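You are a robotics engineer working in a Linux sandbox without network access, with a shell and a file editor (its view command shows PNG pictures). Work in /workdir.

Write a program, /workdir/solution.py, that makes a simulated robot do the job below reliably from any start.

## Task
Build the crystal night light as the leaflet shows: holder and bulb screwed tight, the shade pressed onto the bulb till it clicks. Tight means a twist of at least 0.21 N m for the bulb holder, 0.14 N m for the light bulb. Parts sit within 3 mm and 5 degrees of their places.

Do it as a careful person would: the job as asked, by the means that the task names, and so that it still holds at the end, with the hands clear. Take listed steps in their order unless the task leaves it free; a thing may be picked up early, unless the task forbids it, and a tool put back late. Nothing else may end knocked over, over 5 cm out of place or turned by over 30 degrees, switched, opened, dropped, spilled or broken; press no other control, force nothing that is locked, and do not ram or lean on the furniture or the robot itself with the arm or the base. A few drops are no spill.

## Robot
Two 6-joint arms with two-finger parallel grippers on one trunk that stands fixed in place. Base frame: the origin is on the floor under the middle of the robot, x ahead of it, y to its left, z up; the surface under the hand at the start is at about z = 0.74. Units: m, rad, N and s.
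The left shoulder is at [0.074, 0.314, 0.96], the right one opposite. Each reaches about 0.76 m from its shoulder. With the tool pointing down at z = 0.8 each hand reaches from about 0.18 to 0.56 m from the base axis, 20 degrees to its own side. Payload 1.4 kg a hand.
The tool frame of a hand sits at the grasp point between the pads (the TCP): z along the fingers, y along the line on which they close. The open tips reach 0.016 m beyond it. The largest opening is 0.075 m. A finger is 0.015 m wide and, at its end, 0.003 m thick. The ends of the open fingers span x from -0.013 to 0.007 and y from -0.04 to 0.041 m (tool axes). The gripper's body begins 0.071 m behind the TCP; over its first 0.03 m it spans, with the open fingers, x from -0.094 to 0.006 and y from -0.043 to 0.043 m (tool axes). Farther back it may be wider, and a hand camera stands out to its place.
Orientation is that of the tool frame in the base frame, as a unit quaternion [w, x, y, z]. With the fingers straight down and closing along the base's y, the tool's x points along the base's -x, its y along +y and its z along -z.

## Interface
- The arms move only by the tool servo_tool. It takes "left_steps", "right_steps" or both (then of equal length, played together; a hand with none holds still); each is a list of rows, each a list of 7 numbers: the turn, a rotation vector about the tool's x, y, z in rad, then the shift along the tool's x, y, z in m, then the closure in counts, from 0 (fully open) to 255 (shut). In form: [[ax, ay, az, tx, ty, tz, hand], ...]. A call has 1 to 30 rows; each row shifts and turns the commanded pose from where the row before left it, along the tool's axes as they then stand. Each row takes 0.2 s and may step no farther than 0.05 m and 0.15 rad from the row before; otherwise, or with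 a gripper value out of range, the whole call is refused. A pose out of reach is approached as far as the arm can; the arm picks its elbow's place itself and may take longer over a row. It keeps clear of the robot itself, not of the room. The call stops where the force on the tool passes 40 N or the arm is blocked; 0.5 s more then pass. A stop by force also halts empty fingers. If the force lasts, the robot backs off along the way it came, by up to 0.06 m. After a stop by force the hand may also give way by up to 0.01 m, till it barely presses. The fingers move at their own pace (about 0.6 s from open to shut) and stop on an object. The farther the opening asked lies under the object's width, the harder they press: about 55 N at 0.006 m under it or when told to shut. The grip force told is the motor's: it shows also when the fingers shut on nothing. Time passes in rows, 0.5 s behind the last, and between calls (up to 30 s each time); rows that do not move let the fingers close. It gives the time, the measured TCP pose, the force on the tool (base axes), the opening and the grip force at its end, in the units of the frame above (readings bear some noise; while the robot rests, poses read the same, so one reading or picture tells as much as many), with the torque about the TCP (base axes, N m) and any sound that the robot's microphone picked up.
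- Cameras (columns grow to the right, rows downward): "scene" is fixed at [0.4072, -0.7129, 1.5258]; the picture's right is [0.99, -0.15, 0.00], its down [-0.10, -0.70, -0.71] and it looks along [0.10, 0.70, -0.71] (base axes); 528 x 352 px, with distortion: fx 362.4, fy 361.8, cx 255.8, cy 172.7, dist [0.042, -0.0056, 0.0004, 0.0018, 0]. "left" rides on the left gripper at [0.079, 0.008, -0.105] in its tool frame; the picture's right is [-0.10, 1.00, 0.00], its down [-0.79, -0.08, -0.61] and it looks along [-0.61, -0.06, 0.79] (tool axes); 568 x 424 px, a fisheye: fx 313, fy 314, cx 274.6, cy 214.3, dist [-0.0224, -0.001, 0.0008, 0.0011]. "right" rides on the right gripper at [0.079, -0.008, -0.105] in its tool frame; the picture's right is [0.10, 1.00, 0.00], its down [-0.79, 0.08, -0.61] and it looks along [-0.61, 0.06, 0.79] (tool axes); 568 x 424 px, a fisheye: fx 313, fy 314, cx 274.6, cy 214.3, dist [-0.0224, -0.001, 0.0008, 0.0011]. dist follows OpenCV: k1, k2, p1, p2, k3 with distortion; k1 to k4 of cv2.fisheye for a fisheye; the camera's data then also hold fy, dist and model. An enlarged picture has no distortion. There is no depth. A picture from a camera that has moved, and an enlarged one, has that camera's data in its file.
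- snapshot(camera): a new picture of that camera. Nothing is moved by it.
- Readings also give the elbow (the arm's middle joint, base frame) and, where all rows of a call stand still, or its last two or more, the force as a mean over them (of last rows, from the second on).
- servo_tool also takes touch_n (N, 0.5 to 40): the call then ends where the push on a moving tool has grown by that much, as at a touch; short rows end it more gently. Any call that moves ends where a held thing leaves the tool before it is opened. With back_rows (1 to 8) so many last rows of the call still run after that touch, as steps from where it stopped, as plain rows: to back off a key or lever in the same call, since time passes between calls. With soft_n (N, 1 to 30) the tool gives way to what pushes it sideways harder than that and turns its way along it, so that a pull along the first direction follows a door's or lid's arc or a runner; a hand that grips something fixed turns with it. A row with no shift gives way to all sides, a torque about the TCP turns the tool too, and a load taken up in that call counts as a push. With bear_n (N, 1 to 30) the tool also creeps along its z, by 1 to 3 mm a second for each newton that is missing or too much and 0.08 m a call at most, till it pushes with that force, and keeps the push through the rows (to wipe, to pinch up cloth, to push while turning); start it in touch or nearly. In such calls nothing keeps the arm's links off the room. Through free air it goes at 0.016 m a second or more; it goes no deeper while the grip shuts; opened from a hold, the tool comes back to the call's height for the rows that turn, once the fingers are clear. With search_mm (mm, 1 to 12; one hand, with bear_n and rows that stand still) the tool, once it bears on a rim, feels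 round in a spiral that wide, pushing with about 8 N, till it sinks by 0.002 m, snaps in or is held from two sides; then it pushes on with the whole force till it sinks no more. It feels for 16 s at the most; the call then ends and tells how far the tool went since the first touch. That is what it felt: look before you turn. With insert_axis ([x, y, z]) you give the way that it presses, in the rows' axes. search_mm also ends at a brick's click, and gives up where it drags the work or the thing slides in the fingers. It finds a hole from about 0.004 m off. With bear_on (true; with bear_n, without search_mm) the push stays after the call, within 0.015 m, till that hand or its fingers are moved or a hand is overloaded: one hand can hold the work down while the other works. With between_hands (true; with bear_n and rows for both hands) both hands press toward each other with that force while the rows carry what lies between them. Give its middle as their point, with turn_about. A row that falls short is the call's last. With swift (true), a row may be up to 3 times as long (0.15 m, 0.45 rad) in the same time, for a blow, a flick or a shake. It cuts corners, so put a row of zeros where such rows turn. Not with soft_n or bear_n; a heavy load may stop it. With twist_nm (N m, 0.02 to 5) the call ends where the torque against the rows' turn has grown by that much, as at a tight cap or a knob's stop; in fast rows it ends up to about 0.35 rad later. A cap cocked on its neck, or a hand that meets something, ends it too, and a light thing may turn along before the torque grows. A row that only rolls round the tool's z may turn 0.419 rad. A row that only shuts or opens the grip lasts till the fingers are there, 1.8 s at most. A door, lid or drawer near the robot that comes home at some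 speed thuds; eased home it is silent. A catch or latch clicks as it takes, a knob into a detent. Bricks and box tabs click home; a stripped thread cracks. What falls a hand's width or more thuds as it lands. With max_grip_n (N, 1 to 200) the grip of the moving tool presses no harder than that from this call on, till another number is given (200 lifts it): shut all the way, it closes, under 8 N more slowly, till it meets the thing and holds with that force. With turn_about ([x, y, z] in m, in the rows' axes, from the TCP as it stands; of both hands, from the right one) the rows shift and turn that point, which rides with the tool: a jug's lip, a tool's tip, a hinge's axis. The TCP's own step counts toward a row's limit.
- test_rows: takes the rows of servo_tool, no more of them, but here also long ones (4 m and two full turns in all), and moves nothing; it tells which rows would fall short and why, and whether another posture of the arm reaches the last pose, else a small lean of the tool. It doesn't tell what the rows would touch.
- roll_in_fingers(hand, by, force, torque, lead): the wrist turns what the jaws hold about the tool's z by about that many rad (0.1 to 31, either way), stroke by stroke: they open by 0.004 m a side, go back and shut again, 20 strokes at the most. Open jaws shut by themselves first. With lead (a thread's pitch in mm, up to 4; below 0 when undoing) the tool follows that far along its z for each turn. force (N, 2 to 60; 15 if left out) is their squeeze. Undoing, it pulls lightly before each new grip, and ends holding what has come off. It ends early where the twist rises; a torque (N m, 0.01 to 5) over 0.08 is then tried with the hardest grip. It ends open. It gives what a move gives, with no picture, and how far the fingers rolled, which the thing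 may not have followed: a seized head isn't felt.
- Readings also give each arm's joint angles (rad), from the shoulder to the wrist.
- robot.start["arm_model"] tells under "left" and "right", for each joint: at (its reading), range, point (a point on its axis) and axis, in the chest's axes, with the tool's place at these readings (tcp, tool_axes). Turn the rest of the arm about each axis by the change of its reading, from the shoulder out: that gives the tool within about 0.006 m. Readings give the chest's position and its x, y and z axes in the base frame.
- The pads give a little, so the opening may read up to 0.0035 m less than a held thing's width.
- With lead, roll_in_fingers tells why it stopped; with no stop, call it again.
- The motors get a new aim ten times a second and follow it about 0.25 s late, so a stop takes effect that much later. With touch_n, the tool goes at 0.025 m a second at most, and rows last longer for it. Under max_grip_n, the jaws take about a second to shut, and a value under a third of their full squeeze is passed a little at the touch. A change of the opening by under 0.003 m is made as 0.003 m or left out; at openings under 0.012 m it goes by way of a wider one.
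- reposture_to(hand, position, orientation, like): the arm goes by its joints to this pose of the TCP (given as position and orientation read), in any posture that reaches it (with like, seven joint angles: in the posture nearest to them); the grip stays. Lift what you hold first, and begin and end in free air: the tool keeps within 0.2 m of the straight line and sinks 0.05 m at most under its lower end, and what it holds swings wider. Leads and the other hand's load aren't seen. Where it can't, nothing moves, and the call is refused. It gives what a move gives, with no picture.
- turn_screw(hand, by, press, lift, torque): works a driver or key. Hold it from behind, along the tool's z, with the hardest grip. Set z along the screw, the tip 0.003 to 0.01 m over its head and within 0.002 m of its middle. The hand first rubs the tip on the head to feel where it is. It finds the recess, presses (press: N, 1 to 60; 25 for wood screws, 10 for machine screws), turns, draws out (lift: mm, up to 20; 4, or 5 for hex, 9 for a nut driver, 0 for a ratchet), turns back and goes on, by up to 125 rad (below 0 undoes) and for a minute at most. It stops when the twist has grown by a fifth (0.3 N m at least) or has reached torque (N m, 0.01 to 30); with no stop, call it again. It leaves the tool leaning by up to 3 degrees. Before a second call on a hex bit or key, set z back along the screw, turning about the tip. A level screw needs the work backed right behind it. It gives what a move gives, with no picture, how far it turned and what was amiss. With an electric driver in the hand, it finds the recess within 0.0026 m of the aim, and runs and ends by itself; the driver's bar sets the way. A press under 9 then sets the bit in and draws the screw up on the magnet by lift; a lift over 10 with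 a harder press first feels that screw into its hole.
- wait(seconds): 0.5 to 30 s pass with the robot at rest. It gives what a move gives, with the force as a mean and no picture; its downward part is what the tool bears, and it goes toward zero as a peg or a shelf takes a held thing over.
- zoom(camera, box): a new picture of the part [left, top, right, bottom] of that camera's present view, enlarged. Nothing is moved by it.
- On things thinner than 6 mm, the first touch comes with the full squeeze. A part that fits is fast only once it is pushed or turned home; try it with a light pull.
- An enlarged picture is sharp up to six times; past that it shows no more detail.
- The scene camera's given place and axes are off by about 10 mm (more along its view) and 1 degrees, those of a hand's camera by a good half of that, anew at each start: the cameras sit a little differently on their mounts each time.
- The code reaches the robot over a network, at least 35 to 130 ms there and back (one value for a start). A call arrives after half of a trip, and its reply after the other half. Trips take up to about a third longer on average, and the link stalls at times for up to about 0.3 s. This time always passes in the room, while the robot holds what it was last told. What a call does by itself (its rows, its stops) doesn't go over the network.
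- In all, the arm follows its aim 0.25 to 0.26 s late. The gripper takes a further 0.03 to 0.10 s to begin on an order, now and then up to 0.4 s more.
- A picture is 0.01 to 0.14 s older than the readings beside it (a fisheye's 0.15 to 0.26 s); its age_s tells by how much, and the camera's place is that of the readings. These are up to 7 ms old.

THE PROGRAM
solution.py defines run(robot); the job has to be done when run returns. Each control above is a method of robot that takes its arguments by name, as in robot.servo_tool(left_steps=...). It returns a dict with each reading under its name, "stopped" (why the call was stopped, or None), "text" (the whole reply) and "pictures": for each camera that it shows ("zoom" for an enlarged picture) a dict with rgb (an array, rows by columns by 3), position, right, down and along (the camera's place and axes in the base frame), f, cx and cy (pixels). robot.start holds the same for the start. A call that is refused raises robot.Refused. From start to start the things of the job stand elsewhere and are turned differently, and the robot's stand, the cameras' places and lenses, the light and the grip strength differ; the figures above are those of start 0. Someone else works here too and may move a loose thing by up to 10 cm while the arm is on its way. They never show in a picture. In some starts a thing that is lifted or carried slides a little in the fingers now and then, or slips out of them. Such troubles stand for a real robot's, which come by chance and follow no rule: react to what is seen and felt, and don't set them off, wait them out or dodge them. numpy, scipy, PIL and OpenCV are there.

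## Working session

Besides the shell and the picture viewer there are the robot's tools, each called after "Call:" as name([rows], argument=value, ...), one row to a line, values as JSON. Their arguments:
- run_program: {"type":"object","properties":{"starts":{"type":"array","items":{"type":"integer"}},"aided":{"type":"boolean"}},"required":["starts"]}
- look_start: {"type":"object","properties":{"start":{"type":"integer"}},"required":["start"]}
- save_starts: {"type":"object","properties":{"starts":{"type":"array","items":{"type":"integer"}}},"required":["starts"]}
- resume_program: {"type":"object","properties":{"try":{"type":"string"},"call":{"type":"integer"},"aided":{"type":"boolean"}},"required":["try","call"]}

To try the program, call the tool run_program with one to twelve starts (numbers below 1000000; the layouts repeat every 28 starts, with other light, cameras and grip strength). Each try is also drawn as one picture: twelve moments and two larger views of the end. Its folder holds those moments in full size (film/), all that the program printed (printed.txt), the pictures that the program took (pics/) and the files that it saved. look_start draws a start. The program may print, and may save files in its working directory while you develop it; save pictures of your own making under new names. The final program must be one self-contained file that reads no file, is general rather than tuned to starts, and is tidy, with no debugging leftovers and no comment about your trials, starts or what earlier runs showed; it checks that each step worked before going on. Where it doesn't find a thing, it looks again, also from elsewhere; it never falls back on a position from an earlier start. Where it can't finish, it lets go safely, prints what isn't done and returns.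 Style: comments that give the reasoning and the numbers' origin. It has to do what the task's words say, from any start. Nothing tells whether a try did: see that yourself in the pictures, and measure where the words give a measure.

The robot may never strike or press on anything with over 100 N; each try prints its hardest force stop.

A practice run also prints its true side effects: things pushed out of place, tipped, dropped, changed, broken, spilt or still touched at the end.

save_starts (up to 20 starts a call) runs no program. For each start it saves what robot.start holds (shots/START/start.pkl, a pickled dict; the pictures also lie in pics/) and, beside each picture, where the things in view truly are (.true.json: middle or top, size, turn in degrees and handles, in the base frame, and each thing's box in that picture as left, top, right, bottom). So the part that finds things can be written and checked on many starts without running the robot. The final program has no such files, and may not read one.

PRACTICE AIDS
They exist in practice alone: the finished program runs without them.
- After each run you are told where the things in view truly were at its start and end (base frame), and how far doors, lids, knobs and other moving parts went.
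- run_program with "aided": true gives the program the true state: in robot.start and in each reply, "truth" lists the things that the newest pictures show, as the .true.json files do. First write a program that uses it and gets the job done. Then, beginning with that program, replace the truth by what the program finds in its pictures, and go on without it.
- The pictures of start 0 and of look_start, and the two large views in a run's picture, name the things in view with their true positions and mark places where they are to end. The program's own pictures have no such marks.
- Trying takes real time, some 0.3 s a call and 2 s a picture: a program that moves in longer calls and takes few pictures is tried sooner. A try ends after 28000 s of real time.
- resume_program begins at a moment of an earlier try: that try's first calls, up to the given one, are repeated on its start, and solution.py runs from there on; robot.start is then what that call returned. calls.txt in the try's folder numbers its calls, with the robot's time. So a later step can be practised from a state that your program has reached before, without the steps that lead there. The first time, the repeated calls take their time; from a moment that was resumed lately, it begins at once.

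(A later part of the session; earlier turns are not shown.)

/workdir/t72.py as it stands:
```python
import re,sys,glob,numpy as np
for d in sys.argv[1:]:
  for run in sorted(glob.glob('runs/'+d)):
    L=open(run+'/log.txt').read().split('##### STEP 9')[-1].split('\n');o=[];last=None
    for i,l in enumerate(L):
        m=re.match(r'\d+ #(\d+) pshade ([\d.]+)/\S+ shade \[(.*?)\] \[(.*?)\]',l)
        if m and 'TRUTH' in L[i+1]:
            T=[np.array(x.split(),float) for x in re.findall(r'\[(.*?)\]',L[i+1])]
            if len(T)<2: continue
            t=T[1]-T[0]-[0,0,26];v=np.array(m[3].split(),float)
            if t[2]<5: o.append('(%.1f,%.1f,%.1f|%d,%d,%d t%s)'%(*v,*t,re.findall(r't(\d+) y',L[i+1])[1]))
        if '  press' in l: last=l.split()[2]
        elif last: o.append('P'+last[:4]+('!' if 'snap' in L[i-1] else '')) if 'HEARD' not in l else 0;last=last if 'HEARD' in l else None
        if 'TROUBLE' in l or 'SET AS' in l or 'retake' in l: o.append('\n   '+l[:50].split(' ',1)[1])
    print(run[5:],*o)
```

Call:
run_program(starts=[113,142,146,141,143,145,147,148,150,151,152,153], aided=true)

```text
start 113: the program ran to its end; ended at 1053 s after 727 calls; force stops 0; side effects: none; picture: runs/044_start113/film.png
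truly, at the start (base frame, m): night light foot middle [0.539, -0.05, 0.838], turned 137.0 degrees; bronze collar middle [0.324, 0.243, 0.754], turned -90.0 degrees; large crystal ball middle [0.372, -0.006, 0.763], turned 33.0 degrees; brass bead middle [0.4, 0.336, 0.754], turned -117.0 degrees; small crystal ball middle [0.468, 0.14, 0.764], turned -120.0 degrees; drip dish middle [0.484, 0.335, 0.759], turned 4.0 degrees; candle sleeve middle [0.614, 0.254, 0.751], turned -99.0 degrees; bulb holder middle [0.324, -0.19, 0.763], turned 150.0 degrees; light bulb middle [0.309, -0.43, 0.756], turned 36.0 degrees; small lampshade middle [0.446, -0.338, 0.795], turned -51.0 degrees; crystal ball board middle [0.451, 0.225, 0.749], turned -98.0 degrees; lampshade board middle [0.423, -0.305, 0.751], turned -103.0 degrees
truly, at the end (base frame, m): night light foot middle [0.387, -0.114, 0.838], turned 135.0 degrees; bronze collar middle [0.387, -0.115, 0.77], turned 165.0 degrees; candle sleeve middle [0.387, -0.115, 0.904], turned -112.0 degrees; bulb holder middle [0.387, -0.114, 0.942], turned 166.0 degrees; small lampshade middle [0.387, -0.114, 1.006], turned 20.0 degrees; lampshade board middle [0.423, -0.306, 0.751], turned -103.0 degrees; crystal ball board middle [0.451, 0.225, 0.749], turned -98.0 degrees; folded blue t-shirt middle [0.465, -0.76, 0.771], turned -89.0 degrees; folded blue t-shirt middle [0.475, -0.755, 0.75], turned -91.0 degrees

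start 142: the program ran to its end; ended at 1092 s after 773 calls; force stops 0; side effects: none; picture: runs/044_start142/film.png
truly, at the start (base frame, m): night light foot middle [0.456, 0.031, 0.838], turned -136.0 degrees; bronze collar middle [0.511, 0.411, 0.751], turned 48.0 degrees; large crystal ball middle [0.387, 0.209, 0.769], turned -176.0 degrees; brass bead middle [0.279, 0.359, 0.754], turned -163.0 degrees; small crystal ball middle [0.514, 0.24, 0.764], turned 0.0 degrees; drip dish middle [0.342, 0.411, 0.759], turned 62.0 degrees; candle sleeve middle [0.303, 0.319, 0.767], turned -35.0 degrees; bulb holder middle [0.396, -0.114, 0.763], turned -58.0 degrees; light bulb middle [0.327, -0.314, 0.764], turned 14.0 degrees; small lampshade middle [0.504, -0.167, 0.793], turned 178.0 degrees; crystal ball board middle [0.397, 0.303, 0.749], turned -74.0 degrees; lampshade board middle [0.377, -0.223, 0.751], turned -105.0 degrees; night light leaflet middle [0.691, -0.062, 0.873], turned -89.0 degrees
truly, at the end (base frame, m): night light foot middle [0.352, -0.004, 0.838], turned -138.0 degrees; bronze collar middle [0.352, -0.005, 0.77], turned -31.0 degrees; large crystal ball middle [0.352, -0.005, 0.797], turned 113.0 degrees; brass bead middle [0.352, -0.004, 0.824], turned -157.0 degrees; small crystal ball middle [0.352, -0.005, 0.846], turned -41.0 degrees; drip dish middle [0.352, -0.005, 0.874], turned -71.0 degrees; candle sleeve middle [0.351, -0.004, 0.904], turned -155.0 degrees; bulb holder middle [0.352, -0.004, 0.942], turned -143.0 degrees; light bulb middle [0.352, -0.004, 0.98], turned 169.0 degrees; small lampshade middle [0.352, -0.004, 1.006], turned 155.0 degrees; crystal ball board middle [0.397, 0.303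, 0.749], turned -74.0 degrees; folded blue t-shirt middle [0.415, -0.66, 0.771], turned -89.0 degrees; folded blue t-shirt middle [0.425, -0.655, 0.75], turned -91.0 degrees; lampshade board middle [0.377, -0.223, 0.751], turned -105.0 degrees

start 146: the program ran to its end; ended at 1038 s after 723 calls; force stops 0; side effects: none; picture: runs/044_start146/film.png
truly, at the start (base frame, m): night light foot middle [0.414, 0.051, 0.838], turned -141.0 degrees; bronze collar middle [0.234, 0.376, 0.753], turned -5.0 degrees; large crystal ball middle [0.387, 0.303, 0.769], turned -88.0 degrees; brass bead middle [0.244, 0.471, 0.75], turned 40.0 degrees; small crystal ball middle [0.481, 0.272, 0.764], turned 20.0 degrees; drip dish middle [0.317, 0.343, 0.759], turned -93.0 degrees; candle sleeve middle [0.362, 0.227, 0.767], turned 143.0 degrees; bulb holder middle [0.285, -0.35, 0.755], turned 178.0 degrees; light bulb middle [0.21, -0.23, 0.763], turned 159.0 degrees; small lampshade middle [0.39, -0.279, 0.795], turned -168.0 degrees; crystal ball board middle [0.367, 0.34, 0.749], turned -93.0 degrees; lampshade board middle [0.321, -0.19, 0.751], turned -77.0 degrees; folded blue t-shirt middle [0.365, -0.66, 0.771], turned -89.0 degrees; folded blue t-shirt middle [0.375, -0.656, 0.75], turned -91.0 degrees; night light leaflet middle [0.689, 0.156, 0.873], turned -74.0 degrees
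truly, at the end (base frame, m): night light foot middle [0.342, 0.012, 0.838], turned -147.0 degrees; bronze collar middle [0.343, 0.012, 0.77], turned -26.0 degrees; large crystal ball middle [0.343, 0.013, 0.797], turned -159.0 degrees; small crystal ball middle [0.343, 0.012, 0.846], turned -31.0 degrees; drip dish middle [0.343, 0.012, 0.874], turned -100.0 degrees; candle sleeve middle [0.342, 0.012, 0.904], turned 103.0 degrees; bulb holder middle [0.342, 0.012, 0.942], turned -156.0 degrees; light bulb middle [0.342, 0.012, 0.98], turned 162.0 degrees; small lampshade middle [0.342, 0.012, 1.006], turned -89.0 degrees; crystal ball board middle [0.367, 0.34, 0.749], turned -93.0 degrees; folded blue t-shirt middle [0.365, -0.66, 0.771], turned -89.0 degrees; folded blue t-shirt middle [0.375, -0.656, 0.75], turned -91.0 degrees; lampshade board middle [0.321, -0.19, 0.751], turned -77.0 degrees

start 141: the program ran to its end; ended at 1057 s after 775 calls; force stops 0; side effects: none; picture: runs/044_start141/film.png
truly, at the start (base frame, m): night light foot middle [0.539, -0.05, 0.838], turned 137.0 degrees; bronze collar middle [0.324, 0.243, 0.754], turned -90.0 degrees; large crystal ball middle [0.372, -0.006, 0.763], turned 33.0 degrees; brass bead middle [0.4, 0.336, 0.754], turned -117.0 degrees; small crystal ball middle [0.468, 0.14, 0.764], turned -120.0 degrees; drip dish middle [0.484, 0.335, 0.759], turned 4.0 degrees; candle sleeve middle [0.614, 0.254, 0.751], turned -99.0 degrees; bulb holder middle [0.324, -0.19, 0.763], turned 150.0 degrees; light bulb middle [0.309, -0.43, 0.756], turned 36.0 degrees; small lampshade middle [0.446, -0.338, 0.795], turned -51.0 degrees; crystal ball board middle [0.451, 0.225, 0.749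], turned -98.0 degrees; lampshade board middle [0.423, -0.305, 0.751], turned -103.0 degrees
truly, at the end (base frame, m): night light foot middle [0.387, -0.109, 0.838], turned 138.0 degrees; bronze collar middle [0.387, -0.109, 0.77], turned -98.0 degrees; large crystal ball middle [0.387, -0.109, 0.797], turned 52.0 degrees; candle sleeve middle [0.387, -0.109, 0.904], turned -79.0 degrees; bulb holder middle [0.387, -0.109, 0.942], turned 171.0 degrees; small lampshade middle [0.387, -0.109, 1.006], turned 9.0 degrees; lampshade board middle [0.423, -0.305, 0.751], turned -103.0 degrees; crystal ball board middle [0.451, 0.225, 0.749], turned -98.0 degrees; folded blue t-shirt middle [0.465, -0.76, 0.771], turned -89.0 degrees; folded blue t-shirt middle [0.475, -0.755, 0.75], turned -91.0 degrees

start 143: the program ran to its end; ended at 939 s after 651 calls; force stops 0; side effects: none; picture: runs/044_start143/film.png
truly, at the start (base frame, m): night light foot middle [0.609, -0.047, 0.838], turned 150.0 degrees; bronze collar middle [0.614, 0.348, 0.754], turned -160.0 degrees; large crystal ball middle [0.389, 0.314, 0.769], turned -118.0 degrees; brass bead middle [0.526, 0.118, 0.746], turned -21.0 degrees; small crystal ball middle [0.379, 0.254, 0.764], turned -10.0 degrees; drip dish middle [0.64, 0.192, 0.757], turned 72.0 degrees; candle sleeve middle [0.527, 0.373, 0.767], turned -43.0 degrees; bulb holder middle [0.399, -0.29, 0.763], turned -33.0 degrees; light bulb middle [0.42, -0.422, 0.764], turned 64.0 degrees; small lampshade middle [0.594, -0.289, 0.795], turned 50.0 degrees; crystal ball board middle [0.515, 0.29, 0.749], turned -99.0 degrees; lampshade board middle [0.517, -0.319, 0.751], turned -92.0 degrees
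truly, at the end (base frame, m): night light foot middle [0.41, -0.084, 0.838], turned 146.0 degrees; bronze collar middle [0.41, -0.084, 0.77], turned 135.0 degrees; large crystal ball middle [0.41, -0.084, 0.797], turned -159.0 degrees; brass bead middle [0.41, -0.084, 0.824], turned -58.0 degrees; small crystal ball middle [0.41, -0.084, 0.846], turned -74.0 degrees; drip dish middle [0.41, -0.084, 0.874], turned 27.0 degrees; candle sleeve middle [0.41, -0.084, 0.904], turned -108.0 degrees; bulb holder middle [0.41, -0.084, 0.942], turned -158.0 degrees; light bulb middle [0.41, -0.084, 0.98], turned 131.0 degrees; small lampshade middle [0.41, -0.083, 1.006], turned 31.0 degrees; lampshade board middle [0.517, -0.319, 0.751], turned -92.0 degrees; crystal ball board middle [0.515, 0.29, 0.749], turned -99.0 degrees; folded blue t-shirt middle [0.515, -0.759, 0.771], turned -89.0 degrees

start 145: the program ran to its end; ended at 951 s after 658 calls; force stops 0; side effects: none; picture: runs/044_start145/film.png
truly, at the start (base frame, m): night light foot middle [0.426, 0.094, 0.838], turned 46.0 degrees; bronze collar middle [0.524, 0.394, 0.754], turned -17.0 degrees; large crystal ball middle [0.447, 0.344, 0.769], turned -70.0 degrees; brass bead middle [0.293, 0.43, 0.754], turned -107.0 degrees; small crystal ball middle [0.48, 0.259, 0.764], turned 177.0 degrees; drip dish middle [0.26, 0.224, 0.755], turned 35.0 degrees; candle sleeve middle [0.384, 0.426, 0.767], turned 55.0 degrees; bulb holder middle [0.319, -0.328, 0.763], turned 21.0 degrees; light bulb middle [0.273, -0.223, 0.764], turned -134.0 degrees; small lampshade middle [0.414, -0.114, 0.795], turned -111.0 degrees; crystal ball board middle [0.4, 0.344, 0.749], turned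 -88.0 degrees; lampshade board middle [0.375, -0.213, 0.751], turned -83.0 degrees
truly, at the end (base frame, m): night light foot middle [0.303, 0.039, 0.838], turned 35.0 degrees; bronze collar middle [0.303, 0.039, 0.77], turned -145.0 degrees; large crystal ball middle [0.302, 0.039, 0.797], turned -169.0 degrees; brass bead middle [0.303, 0.039, 0.824], turned 114.0 degrees; small crystal ball middle [0.303, 0.039, 0.846], turned 118.0 degrees; drip dish middle [0.303, 0.039, 0.874], turned 83.0 degrees; candle sleeve middle [0.303, 0.039, 0.904], turned -27.0 degrees; bulb holder middle [0.303, 0.039, 0.942], turned -146.0 degrees; light bulb middle [0.303, 0.039, 0.98], turned 154.0 degrees; small lampshade middle [0.303, 0.039, 1.006], turned -136.0 degrees; crystal ball board middle [0.4, 0.344, 0.749], turned -88.0 degrees; folded blue t-shirt middle [0.415, -0.66, 0.771], turned -89.0 degrees; folded blue t-shirt middle [0.425, -0.656, 0.75], turned -91.0 degrees; lampshade board middle [0.375, -0.213, 0.751], turned -83.0 degrees

start 147: the program ran to its end; ended at 1019 s after 688 calls; force stops 0; side effects: none; picture: runs/044_start147/film.png
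truly, at the start (base frame, m): night light foot middle [0.401, 0.145, 0.838], turned -39.0 degrees; bronze collar middle [0.522, 0.266, 0.751], turned -33.0 degrees; large crystal ball middle [0.531, 0.389, 0.769], turned 18.0 degrees; brass bead middle [0.389, 0.456, 0.754], turned -83.0 degrees; small crystal ball middle [0.466, 0.42, 0.764], turned 116.0 degrees; drip dish middle [0.265, 0.292, 0.757], turned 137.0 degrees; candle sleeve middle [0.255, 0.504, 0.759], turned 39.0 degrees; bulb holder middle [0.399, -0.094, 0.763], turned -1.0 degrees; light bulb middle [0.304, -0.207, 0.764], turned 63.0 degrees; small lampshade middle [0.504, -0.234, 0.795], turned 36.0 degrees; lampshade board middle [0.383, -0.183, 0.751], turned -89.0 degrees; crystal ball board middle [0.403, 0.395, 0.749], turned -89.0 degrees
truly, at the end (base frame, m): night light foot middle [0.319, 0.031, 0.838], turned -63.0 degrees; bronze collar middle [0.318, 0.031, 0.77], turned -43.0 degrees; large crystal ball middle [0.319, 0.03, 0.797], turned -73.0 degrees; drip dish middle [0.319, 0.031, 0.874], turned 22.0 degrees; candle sleeve middle [0.318, 0.031, 0.904], turned -13.0 degrees; bulb holder middle [0.319, 0.031, 0.942], turned -158.0 degrees; light bulb middle [0.319, 0.031, 0.98], turned 168.0 degrees; small lampshade middle [0.319, 0.031, 1.006], turned 128.0 degrees; crystal ball board middle [0.403, 0.395, 0.749], turned -89.0 degrees; folded blue t-shirt middle [0.415, -0.61, 0.771], turned -89.0 degrees; folded blue t-shirt middle [0.425, -0.605, 0.75], turned -91.0 degrees; lampshade board middle [0.383, -0.183, 0.751], turned -89.0 degrees

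start 148: the program ran to its end; ended at 991 s after 662 calls; force stops 0; side effects: none; picture: runs/044_start148/film.png
truly, at the start (base frame, m): night light foot middle [0.53, 0.094, 0.838], turned -116.0 degrees; bronze collar middle [0.535, 0.335, 0.754], turned -47.0 degrees; large crystal ball middle [0.451, 0.425, 0.769], turned -22.0 degrees; brass bead middle [0.399, 0.214, 0.754], turned 62.0 degrees; small crystal ball middle [0.368, 0.277, 0.764], turned -73.0 degrees; drip dish middle [0.275, 0.381, 0.757], turned -95.0 degrees; candle sleeve middle [0.541, 0.259, 0.767], turned 160.0 degrees; bulb holder middle [0.282, -0.124, 0.763], turned -94.0 degrees; light bulb middle [0.416, -0.092, 0.764], turned 97.0 degrees; small lampshade middle [0.416, -0.19, 0.795], turned -22.0 degrees; crystal ball board middle [0.416, 0.314, 0.749], turned -87.0 degrees; lampshade board middle [0.39, -0.127, 0.751], turned -95.0 degrees
truly, at the end (base frame, m): night light foot middle [0.314, 0.068, 0.838], turned -126.0 degrees; bronze collar middle [0.314, 0.068, 0.77], turned -125.0 degrees; large crystal ball middle [0.313, 0.068, 0.797], turned -139.0 degrees; brass bead middle [0.314, 0.068, 0.824], turned -5.0 degrees; small crystal ball middle [0.313, 0.068, 0.846], turned -113.0 degrees; drip dish middle [0.314, 0.068, 0.874], turned -80.0 degrees; candle sleeve middle [0.314, 0.068, 0.904], turned 117.0 degrees; bulb holder middle [0.314, 0.068, 0.942], turned -130.0 degrees; light bulb middle [0.314, 0.068, 0.98], turned -172.0 degrees; small lampshade middle [0.314, 0.068, 1.006], turned -38.0 degrees; crystal ball board middle [0.416, 0.314, 0.749], turned -87.0 degrees; folded blue t-shirt middle [0.415, -0.66, 0.771],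 turned -89.0 degrees; folded blue t-shirt middle [0.425, -0.655, 0.75], turned -91.0 degrees; lampshade board middle [0.39, -0.127, 0.751], turned -95.0 degrees

start 150: the program ran to its end; ended at 904 s after 611 calls; force stops 0; side effects: none; picture: runs/044_start150/film.png
truly, at the start (base frame, m): night light foot middle [0.409, -0.141, 0.838], turned -23.0 degrees; bronze collar middle [0.556, 0.257, 0.754], turned 80.0 degrees; large crystal ball middle [0.335, 0.447, 0.761], turned 161.0 degrees; brass bead middle [0.452, 0.098, 0.754], turned 104.0 degrees; small crystal ball middle [0.536, 0.376, 0.756], turned -12.0 degrees; drip dish middle [0.313, 0.204, 0.752], turned -69.0 degrees; candle sleeve middle [0.434, 0.224, 0.767], turned 102.0 degrees; bulb holder middle [0.331, -0.446, 0.763], turned 122.0 degrees; light bulb middle [0.382, -0.365, 0.764], turned -34.0 degrees; small lampshade middle [0.497, -0.439, 0.795], turned -51.0 degrees; lampshade board middle [0.452, -0.371, 0.751], turned -99.0 degrees
truly, at the end (base frame, m): night light foot middle [0.392, -0.083, 0.838], turned -31.0 degrees; large crystal ball middle [0.392, -0.084, 0.797], turned 80.0 degrees; brass bead middle [0.392, -0.083, 0.824], turned 80.0 degrees; small crystal ball middle [0.391, -0.083, 0.846], turned -76.0 degrees; drip dish middle [0.392, -0.084, 0.874], turned 171.0 degrees; candle sleeve middle [0.392, -0.084, 0.904], turned 47.0 degrees; bulb holder middle [0.392, -0.083, 0.942], turned -156.0 degrees; small lampshade middle [0.392, -0.083, 1.006], turned 42.0 degrees; lampshade board middle [0.452, -0.371, 0.751], turned -99.0 degrees; crystal ball board middle [0.473, 0.193, 0.749], turned -86.0 degrees; folded blue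 t-shirt middle [0.465, -0.81, 0.771], turned -89.0 degrees

start 151: the program ran to its end; ended at 918 s after 608 calls; force stops 0; side effects: none; picture: runs/044_start151/film.png
truly, at the start (base frame, m): night light foot middle [0.378, -0.013, 0.838], turned -154.0 degrees; bronze collar middle [0.313, 0.156, 0.752], turned 87.0 degrees; large crystal ball middle [0.38, 0.376, 0.769], turned 69.0 degrees; brass bead middle [0.507, 0.383, 0.754], turned 167.0 degrees; small crystal ball middle [0.501, 0.203, 0.764], turned -78.0 degrees; drip dish middle [0.268, 0.347, 0.759], turned -67.0 degrees; candle sleeve middle [0.26, 0.174, 0.767], turned 7.0 degrees; bulb holder middle [0.344, -0.391, 0.763], turned 24.0 degrees; light bulb middle [0.38, -0.221, 0.764], turned 64.0 degrees; small lampshade middle [0.51, -0.23, 0.794], turned 69.0 degrees; crystal ball board middle [0.382, 0.282, 0.749], turned -90.0 degrees; lampshade board middle [0.386, -0.286, 0.751], turned -96.0 degrees; folded blue t-shirt middle [0.415, -0.71, 0.771], turned -89.0 degrees; folded blue t-shirt middle [0.425, -0.705, 0.75], turned -91.0 degrees
truly, at the end (base frame, m): night light foot middle [0.377, -0.017, 0.838], turned -162.0 degrees; bronze collar middle [0.377, -0.017, 0.77], turned 112.0 degrees; large crystal ball middle [0.376, -0.017, 0.797], turned -7.0 degrees; brass bead middle [0.376, -0.018, 0.824], turned 107.0 degrees; small crystal ball middle [0.376, -0.018, 0.846], turned -121.0 degrees; drip dish middle [0.377, -0.018, 0.874], turned -68.0 degrees; candle sleeve middle [0.377, -0.017, 0.904], turned 54.0 degrees; bulb holder middle [0.377, -0.017, 0.942], turned -155.0 degrees; light bulb middle [0.377, -0.017, 0.98], turned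 149.0 degrees; small lampshade middle [0.377, -0.017, 1.006], turned 50.0 degrees; lampshade board middle [0.386, -0.286, 0.751], turned -96.0 degrees; crystal ball board middle [0.383, 0.282, 0.749], turned -91.0 degrees; folded blue t-shirt middle [0.415, -0.71, 0.771], turned -89.0 degrees; folded blue t-shirt middle [0.425, -0.705, 0.75], turned -91.0 degrees

start 152: the program ran to its end; ended at 977 s after 685 calls; force stops 0; side effects: none; picture: runs/044_start152/film.png
truly, at the start (base frame, m): night light foot middle [0.576, -0.055, 0.838], turned 19.0 degrees; bronze collar middle [0.321, 0.304, 0.752], turned 84.0 degrees; large crystal ball middle [0.429, 0.246, 0.769], turned -98.0 degrees; brass bead middle [0.576, 0.176, 0.754], turned 83.0 degrees; small crystal ball middle [0.344, 0.473, 0.756], turned -74.0 degrees; drip dish middle [0.595, 0.242, 0.756], turned -168.0 degrees; candle sleeve middle [0.412, 0.376, 0.767], turned 3.0 degrees; bulb holder middle [0.359, -0.321, 0.763], turned 91.0 degrees; light bulb middle [0.319, -0.241, 0.764], turned -1.0 degrees; small lampshade middle [0.482, -0.326, 0.795], turned -159.0 degrees; crystal ball board middle [0.457, 0.281, 0.749], turned -93.0 degrees; lampshade board middle [0.451, -0.311, 0.751], turned -82.0 degrees; folded blue t-shirt middle [0.465, -0.71, 0.771], turned -89.0 degrees; folded blue t-shirt middle [0.475, -0.706, 0.75], turned -91.0 degrees
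truly, at the end (base frame, m): night light foot middle [0.398, -0.065, 0.838], turned 13.0 degrees; large crystal ball middle [0.398, -0.065, 0.797], turned -164.0 degrees; candle sleeve middle [0.398, -0.065, 0.904], turned -70.0 degrees; bulb holder middle [0.398, -0.065, 0.942], turned -166.0 degrees; light bulb middle [0.398, -0.065, 0.98], turned 147.0 degrees; small lampshade middle [0.398, -0.065, 1.006], turned -166.0 degrees; lampshade board middle [0.451, -0.311, 0.751], turned -82.0 degrees; crystal ball board middle [0.457, 0.281, 0.749], turned -93.0 degrees; folded blue t-shirt middle [0.465, -0.71, 0.771], turned -89.0 degrees; folded blue t-shirt middle [0.475, -0.706, 0.75], turned -91.0 degrees

start 153: the program ran to its end; ended at 1186 s after 854 calls; force stops 0; side effects: none; picture: runs/044_start153/film.png
truly, at the start (base frame, m): night light foot middle [0.453, 0.129, 0.838], turned 5.0 degrees; bronze collar middle [0.302, 0.461, 0.754], turned -56.0 degrees; large crystal ball middle [0.454, 0.389, 0.769], turned -50.0 degrees; brass bead middle [0.536, 0.308, 0.754], turned -95.0 degrees; small crystal ball middle [0.376, 0.29, 0.764], turned 48.0 degrees; drip dish middle [0.523, 0.49, 0.759], turned 13.0 degrees; candle sleeve middle [0.404, 0.495, 0.767], turned 79.0 degrees; bulb holder middle [0.283, -0.166, 0.763], turned 19.0 degrees; light bulb middle [0.266, -0.089, 0.764], turned -28.0 degrees; small lampshade middle [0.407, -0.034, 0.794], turned 159.0 degrees; lampshade board middle [0.374, -0.165, 0.751], turned -86.0 degrees; crystal ball board middle [0.416, 0.409, 0.749], turned -81.0 degrees
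truly, at the end (base frame, m): night light foot middle [0.281, 0.06, 0.838], turned -26.0 degrees; bronze collar middle [0.281, 0.06, 0.77], turned -158.0 degrees; large crystal ball middle [0.281, 0.06, 0.797], turned -174.0 degrees; brass bead middle [0.281, 0.06, 0.824], turned -152.0 degrees; small crystal ball middle [0.281, 0.06, 0.846], turned -48.0 degrees; drip dish middle [0.281, 0.06, 0.874], turned -74.0 degrees; candle sleeve middle [0.281, 0.06, 0.904], turned 0.0 degrees; bulb holder middle [0.281, 0.06, 0.942], turned -168.0 degrees; light bulb middle [0.281, 0.06, 0.98], turned 156.0 degrees; small lampshade middle [0.403, -0.437, 0.787], turned 88.0 degrees; crystal ball board middle [0.416, 0.409, 0.749], turned -81.0 degrees; folded blue t-shirt middle [0.415, -0.61, 0.771], turned -89.0 degrees; folded blue t-shirt middle [0.425, -0.606, 0.75], turned -91.0 degrees; lampshade board middle [0.374, -0.165, 0.751], turned -86.0 degrees
Stopped, because the lamp can't be seen from the side. Not done: press the shade on.
```

```bash
cd /workdir && wc -l src/*.py && cat mk.sh
```

```text
    80 src/a_geo.py
   139 src/b_shapes.py
   231 src/c_view.py
   183 src/d_kin.py
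     1 src/e0.py
     9 src/e1.py
    15 src/e10.py
     5 src/e11.py
    21 src/e12.py
    16 src/e13.py
    15 src/e14.py
    29 src/e15.py
     3 src/e16.py
    39 src/e17.py
    40 src/e18.py
    20 src/e19.py
    14 src/e2.py
    10 src/e20.py
    24 src/e21.py
    20 src/e22.py
    28 src/e3.py
    22 src/e4.py
    31 src/e5.py
    17 src/e6.py
    25 src/e7.py
     9 src/e8.py
    16 src/e9.py
   117 src/e_room.py
   400 src/f_arm.py
   145 src/g_eyes.py
   394 src/ga_map.py
   240 src/h_hands.py
   223 src/i_build.py
   211 src/j_screw.py
   202 src/k_shade.py
    60 src/l_job.py
    30 src/x0.py
    84 src/x1.py
    82 src/x2.py
  3250 total
#!/bin/sh
export LC_ALL=C; cd /workdir; cat src/[a-w]*_*.py src/x2.py src/$1.py > solution.py; python3 -m py_compile solution.py
```

```bash
cd /workdir && cat src/k_shade.py
```

```text
# ----------------------------------------------------------------------------------------------
# The shade
# ----------------------------------------------------------------------------------------------
HARDEST_PRESS = 28  # N; much beyond it the fingers slide off the finial


def press_leads(q, side):
    """How far each joint's command has to lead it: to take up its friction, and for each newton downward."""
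    each = jacobian(q, side).T @ [0, 0, -1, 0, 0, 0] / STIFFNESS
    return 0.8 * np.clip(each * STIFFNESS * 50, -1, 1) * friction_lag(q), each


def most_force(q, side):
    """How hard the arm can press down in that posture (N) before a joint lags so far that it counts as blocked."""
    forces, (slack, each) = np.arange(1, HARDEST_PRESS + 1), press_leads(q, side)
    lead = slack + forces[:, None] * each
    return int(np.sum((np.abs(lead).max(1) < MOST_LEAD) & (joint_room(q + lead) > 0.015)))


class Shader(Screwer):
    def __init__(self, robot):
        super().__init__(robot)
        self.asides = [20, -20, 0, -40]  # headings to watch from (degrees); each attempt begins with the next

    def way_to_press(self, arm, hold):
        """The cost of lifting the shade over the bulb and pressing it on in that hold, and the best heading."""
        place, best = np.r_[self.room.things[FOOT].centre[:2], TABLE + HEIGHTS[SHADE]], (np.inf, 0)
        for aside in np.arange(-50, 51, 10) * DEG:
            p, rot = upright(hold, place, arm.heading(place) + aside)
            q = arm.cal.joints(np.array([p, p + 0.072 * UP]), rot)
            if joint_room(q).min() > 0.06 and lean_of(hold.axis) < 80 * DEG:
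                cost = (HARDEST_PRESS - most_force(q[0], arm.side)) / 5 + 3 * over_by(0.15, joint_room(q).min()) + 0.3 * abs(aside)
                best = min(best, (cost, arm.heading(place) + aside))
        return best

    def best_press(self):
        """The cost, heading, arm and hold on the finial with which the shade can be pressed hardest."""
        options = []
        for arm, lean in product((self.right, self.left), range(35, 60, 3)):
            hold = hold_at(self.room.things[SHADE], lean * DEG, GRIPS[SHADE].place, SEATS[1])
            options.append((*self.way_to_press(arm, hold), arm, hold))
        return min(options, key=lambda option: option[0])

    def stand_by(self, arm):
        """Takes a camera to where it sees the holder and the shade over it, from the side and 0.29 m away."""
        place = np.r_[self.room.things[FOOT].centre[:2], 1.02]
        arm.closure = closure_for(WIDEST)
        for aside in self.asides:
            yaw = arm.heading(place) + aside * DEG * MIRROR[arm.side][1]
            if self.visit(arm, place - 0.17 * leaning(np.pi / 2, yaw), attitude(yaw, 78 * DEG)):
                return self.find_candle(arm, 0.022)
        raise Trouble("the lamp can't be seen from the side")

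    def find_candle(self, arm, doubt):
        """The holder's place and the lamp's axis, from the outline of sleeve, holder and bulb together."""
        holder = self.room.things[HOLDER]
        view = self.close_up(arm, CANDLE, holder.centre + 0.01 * UP, doubt)
        fit = self.match(view, CANDLE, holder.centre, [UP], doubt, 0.03)
        fit = refine(view, fit, 0.002, 0.1, 0.0006)  # the camera's own tilt is unsure by a degree or two
        self.show(view, [fit], "candle", (fit.centre - holder.centre) * 1000, fit.axis[:2] / DEG)
        if fit.score < 0.45:
            raise Lost(FOOT)
        holder.centre = fit.centre
        self.shift_lamp(fit.centre)
        return fit

    def shade_offset(self, arm, candle, offset, axis, doubt):
        """How far the shade is from its place on the candle, and its axis, given a guess at both."""
        place = candle.centre + (HEIGHTS[SHADE] - HEIGHTS[HOLDER]) * candle.axis
        # Distances come from the outlines' sizes, and the shade's reads 1.4 % farther than the candle's.
        bias = 0.014 * flat(place - arm.cal.camera(arm.q)[0])
        view = arm.zoom(place + offset, SHADE.size + doubt)
        fit = self.match(view, SHADE, place + offset + bias, [axis], doubt)
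        upend = swing(candle.axis, UP)
        offset, axis = upend @ (fit.centre - place - bias), upend @ fit.axis
        self.show(view, [fit], "shade", offset * 1000, axis[:2] / DEG)
        self.truth(SHADE, BULB)
        if fit.score < 0.45:
            raise Trouble("the shade is not seen over the lamp")
        return offset, axis

    def clicked(self):
        return any(word in self.right.heard for word in ("snap", "click"))

    def press(self, arm):
        """Presses straight down with the gripped shade, harder and harder, till it clicks."""
        arm.grip(0, 60)
        (p0, rot0), jac = arm.pose(), jacobian(arm.q, arm.side)
        rot0 = swing(rot0 @ arm.held.axis, UP) @ rot0
        (slack, each), most = press_leads(arm.q, arm.side), most_force(arm.q, arm.side)
        base = arm.q + slack
        for force in [2, 4] + list(np.linspace(4, most, 2 + most // 3)[1:]):
            p, rot = arm.pose()
            # Under 20 N or so the fingers slide down the finial, till they land on the shade after 9 mm.
            if self.clicked() or norm(flat(p - p0)) > 0.005 or p0[2] - p[2] > 0.014:
                break
            # The springs aren't known exactly, so whatever the hand strays is taken off the next command.
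            base = base + 0.7 * np.linalg.solve(jac, np.r_[flat(p0 - p), rotvec(rot0 @ rot.T)])
            going = arm.send(list(np.linspace(arm.command, base + force * each, 4)[1:]), rest=2, may_stop=True)
            self.say("  press", force, going, (arm.pose()[0] - p0) * 1000, rotvec(rot0 @ arm.pose()[1].T) / DEG, arm.reply[arm.side + "_contact_force"], self.right.heard)
            if not going:
                break
        self.truth(SHADE, BULB)
        arm.relax()

    def lower_shade(self, arm):
        """Lowers the shade in that hand onto the bulb, guided by the other hand's camera, and presses it on."""
        hold, watcher = arm.held, arm.other
        place = self.stand_by(watcher).centre + (HEIGHTS[SHADE] - HEIGHTS[HOLDER]) * UP
        cost, yaw = self.way_to_press(arm, hold)
        if not np.isfinite(cost):
            raise Trouble("the shade sits badly in the fingers")

        def over(height):
            return upright(hold, place + height * UP, yaw)

        def look(doubt):
            """Corrects the place that this arm aims at by what the other sees."""
            nonlocal place
            self.check_hold(arm)
            p, rot = arm.pose()
            centre = p + rot @ hold.centre
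            place = centre - self.shade_offset(watcher, candle, centre - place, rot @ hold.axis, doubt)[0]

        arm.travel(arm.reach(*over(0.072)), rest=2)  # its rim clears the bulb from 0.056 m up
        candle = self.find_candle(watcher, 0.008)  # once the shade hides the bulb, the outline tells too little
        self.right.heard, pressed = "", False
        try:
            for height, doubt in ((0.066, 0.02), (0.034, 0.006), (0.014, 0.004)):
                arm.line(*over(height), 0.012)
                arm.settle(*over(height), hold.centre, 0.0012, 0.003, 0.015, 5)
                look(doubt)
            # The clip takes only within 2 mm of the bulb's axis.  It meets the bulb 1 to 2 mm over its place.
            arm.poise(*over(0), hold.centre, 0.009, 0.0007)
            look(0.004)
            for _ in range(3):
                self.say("  step", arm.poise(*over(0), hold.centre, 0.009, 0.0007))
                miss = arm.sink(*over(-0.001), hold.centre)
                self.say("  sunk", miss * 1000)
                if norm(miss[:2]) < 0.0025:
                    self.truth(SHADE, BULB)
                    self.press(arm)
                    pressed = True
                    break
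                arm.line(*over(0.009), 0.006)
        finally:
            # Without a click, it is lifted off again, or left on the bulb for an arm that presses much harder.
            best = self.best_press()
            if arm.held and (self.clicked() or pressed and best[2] is watcher and best[0] < cost - 0.8):
                arm.unload().score = 0
                arm.grip(GRIPS[SHADE].opening + 0.006)
                arm.back_off(0.025 * UP, 0.012)
            elif arm.held:
                arm.grip(0, GRIPS[SHADE].force)
                arm.back_off((place[2] + 0.066 - (arm.pose()[0] + arm.pose()[1] @ hold.centre)[2]) * UP, 0.012)
                self.check_hold(arm, 0.012)
        if not arm.held and not self.seen_on_lamp(watcher, SHADE):
            raise Lost(SHADE)
        if not self.clicked():
            raise Trouble("the shade has not clicked")

    def retake_shade(self):
        """Lifts the shade that rests on the bulb off it, with the arm that presses hardest; gives that arm."""
        cost, yaw, arm, hold = self.best_press()
        self.say("retake", arm.side, cost, lean_of(hold.axis) / DEG)
        if not np.isfinite(cost):
            raise Trouble("no hand reaches the top of the shade")
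        arm.other.park()
        try:
            arm.closure = closure_for(GRIPS[SHADE].opening)
            arm.travel(arm.reach(*upright(hold, hold.thing.centre + 0.045 * UP, yaw)), rest=2)
            self.measure(arm, hold.thing, 0.025, 0.45)
            self.take(arm, Grasp(*upright(hold, hold.thing.centre, yaw), hold))
        finally:
            self.lamp.remove(SHADE)
            hold.thing.score = float(bool(arm.held))
        if not arm.held:
            raise Lost(SHADE)
        arm.back_off(0.026 * UP)
        return arm

    def fit_shade(self):
        """Puts the shade on the bulb and presses it till it clicks."""
        self.asides.append(self.asides.pop(0))
        if not self.knows(FOOT):
            self.locate(FOOT)
        arm = self.left if self.left.held else self.right
        if SHADE not in self.lamp and (self.knows(SHADE) or not self.seen_on_lamp(self.left, SHADE)):
            arm.other.park()
            self.fetch(arm, SHADE, lambda hold: self.way_to_press(arm, hold)[0])
            self.lower_shade(arm)
        elif not self.clicked():
            arm = self.retake_shade()
            self.lower_shade(arm)
        watcher = arm.other
        candle = self.stand_by(watcher)
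        offset, axis = self.shade_offset(watcher, candle, np.zeros(3), UP, 0.012)
        aside = cross(UP, unit(flat(candle.centre - watcher.cal.camera(watcher.q)[0])))  # without the bulb, distances are unsure
        if abs(offset @ aside) > 0.003 or abs(axis @ aside) > 5 * DEG:
            raise Trouble("the shade is not square on the bulb")
```

```bash
cd /workdir && for d in runs/044_start*; do echo "== $d"; grep -h TROUBLE $d/log.txt | cut -c1-220; done; python3 t72.py '044_start*' | cut -c1-250
```

```text
== runs/044_start113
408 TROUBLE the candle sleeve is not where it was
534 TROUBLE the bulb holder has not gone onto its thread
== runs/044_start141
388 TROUBLE the drip dish is not where it was
455 TROUBLE the candle sleeve is not where it was
== runs/044_start142
187 TROUBLE the large crystal ball is not where it was
489 TROUBLE the drip dish is not where it was
== runs/044_start143
== runs/044_start145
== runs/044_start146
== runs/044_start147
== runs/044_start148
== runs/044_start150
== runs/044_start151
== runs/044_start152
187 TROUBLE the large crystal ball is not where it was
== runs/044_start153
241 TROUBLE the brass bead is not where it was
254 TROUBLE the brass bead is not where it was
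271 TROUBLE the brass bead is not where it was
929 TROUBLE the night light foot is not where it was
1093 TROUBLE the lamp can't be seen from the side
1093 TROUBLE the lamp can't be seen from the side
1118 TROUBLE the lamp can't be seen from the side
1118 TROUBLE the lamp can't be seen from the side
1145 TROUBLE the lamp can't be seen from the side
1145 TROUBLE the lamp can't be seen from the side
1176 TROUBLE the lamp can't be seen from the side
044_start113 P18.4! (-3.1,9.1,1.6|0,0,0 t0)
044_start141 P16.2! (-2.6,6.8,1.1|0,0,0 t0)
044_start142 P18.6! (-5.8,11.1,1.4|0,0,0 t0)
044_start143 P15.1! (-5.9,14.8,1.5|0,1,0 t0)
044_start145 P15.5! (-1.1,4.9,1.0|0,0,0 t0)
044_start146 P15.1! (-8.1,20.7,2.2|0,0,0 t0)
044_start147 P16! (0.4,1.6,0.8|0,0,0 t0)
044_start148 P18! (-5.2,8.6,1.0|0,0,0 t0)
044_start150 P18.4! (-3.9,11.0,2.7|0,0,0 t0)
044_start151 P18.4! (-5.6,12.0,0.7|0,0,0 t0)
044_start152 P18.4! (-3.4,11.7,1.6|0,0,0 t0)
044_start153 
   TROUBLE the lamp can't be seen from the side 
   TROUBLE the lamp can't be seen from the side 
   SET ASIDE small lampshade 
   TROUBLE the lamp can't be seen from the side 
   TROUBLE the lamp can't be seen from the side 
   SET ASIDE small lampshade 
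   TROUBLE the lamp can't be seen from the side 
   TROUBLE the lamp can't be seen from the side 
   SET ASIDE small lampshade 
   TROUBLE the lamp can't be seen from the side 
   SET ASIDE small lampshade
```

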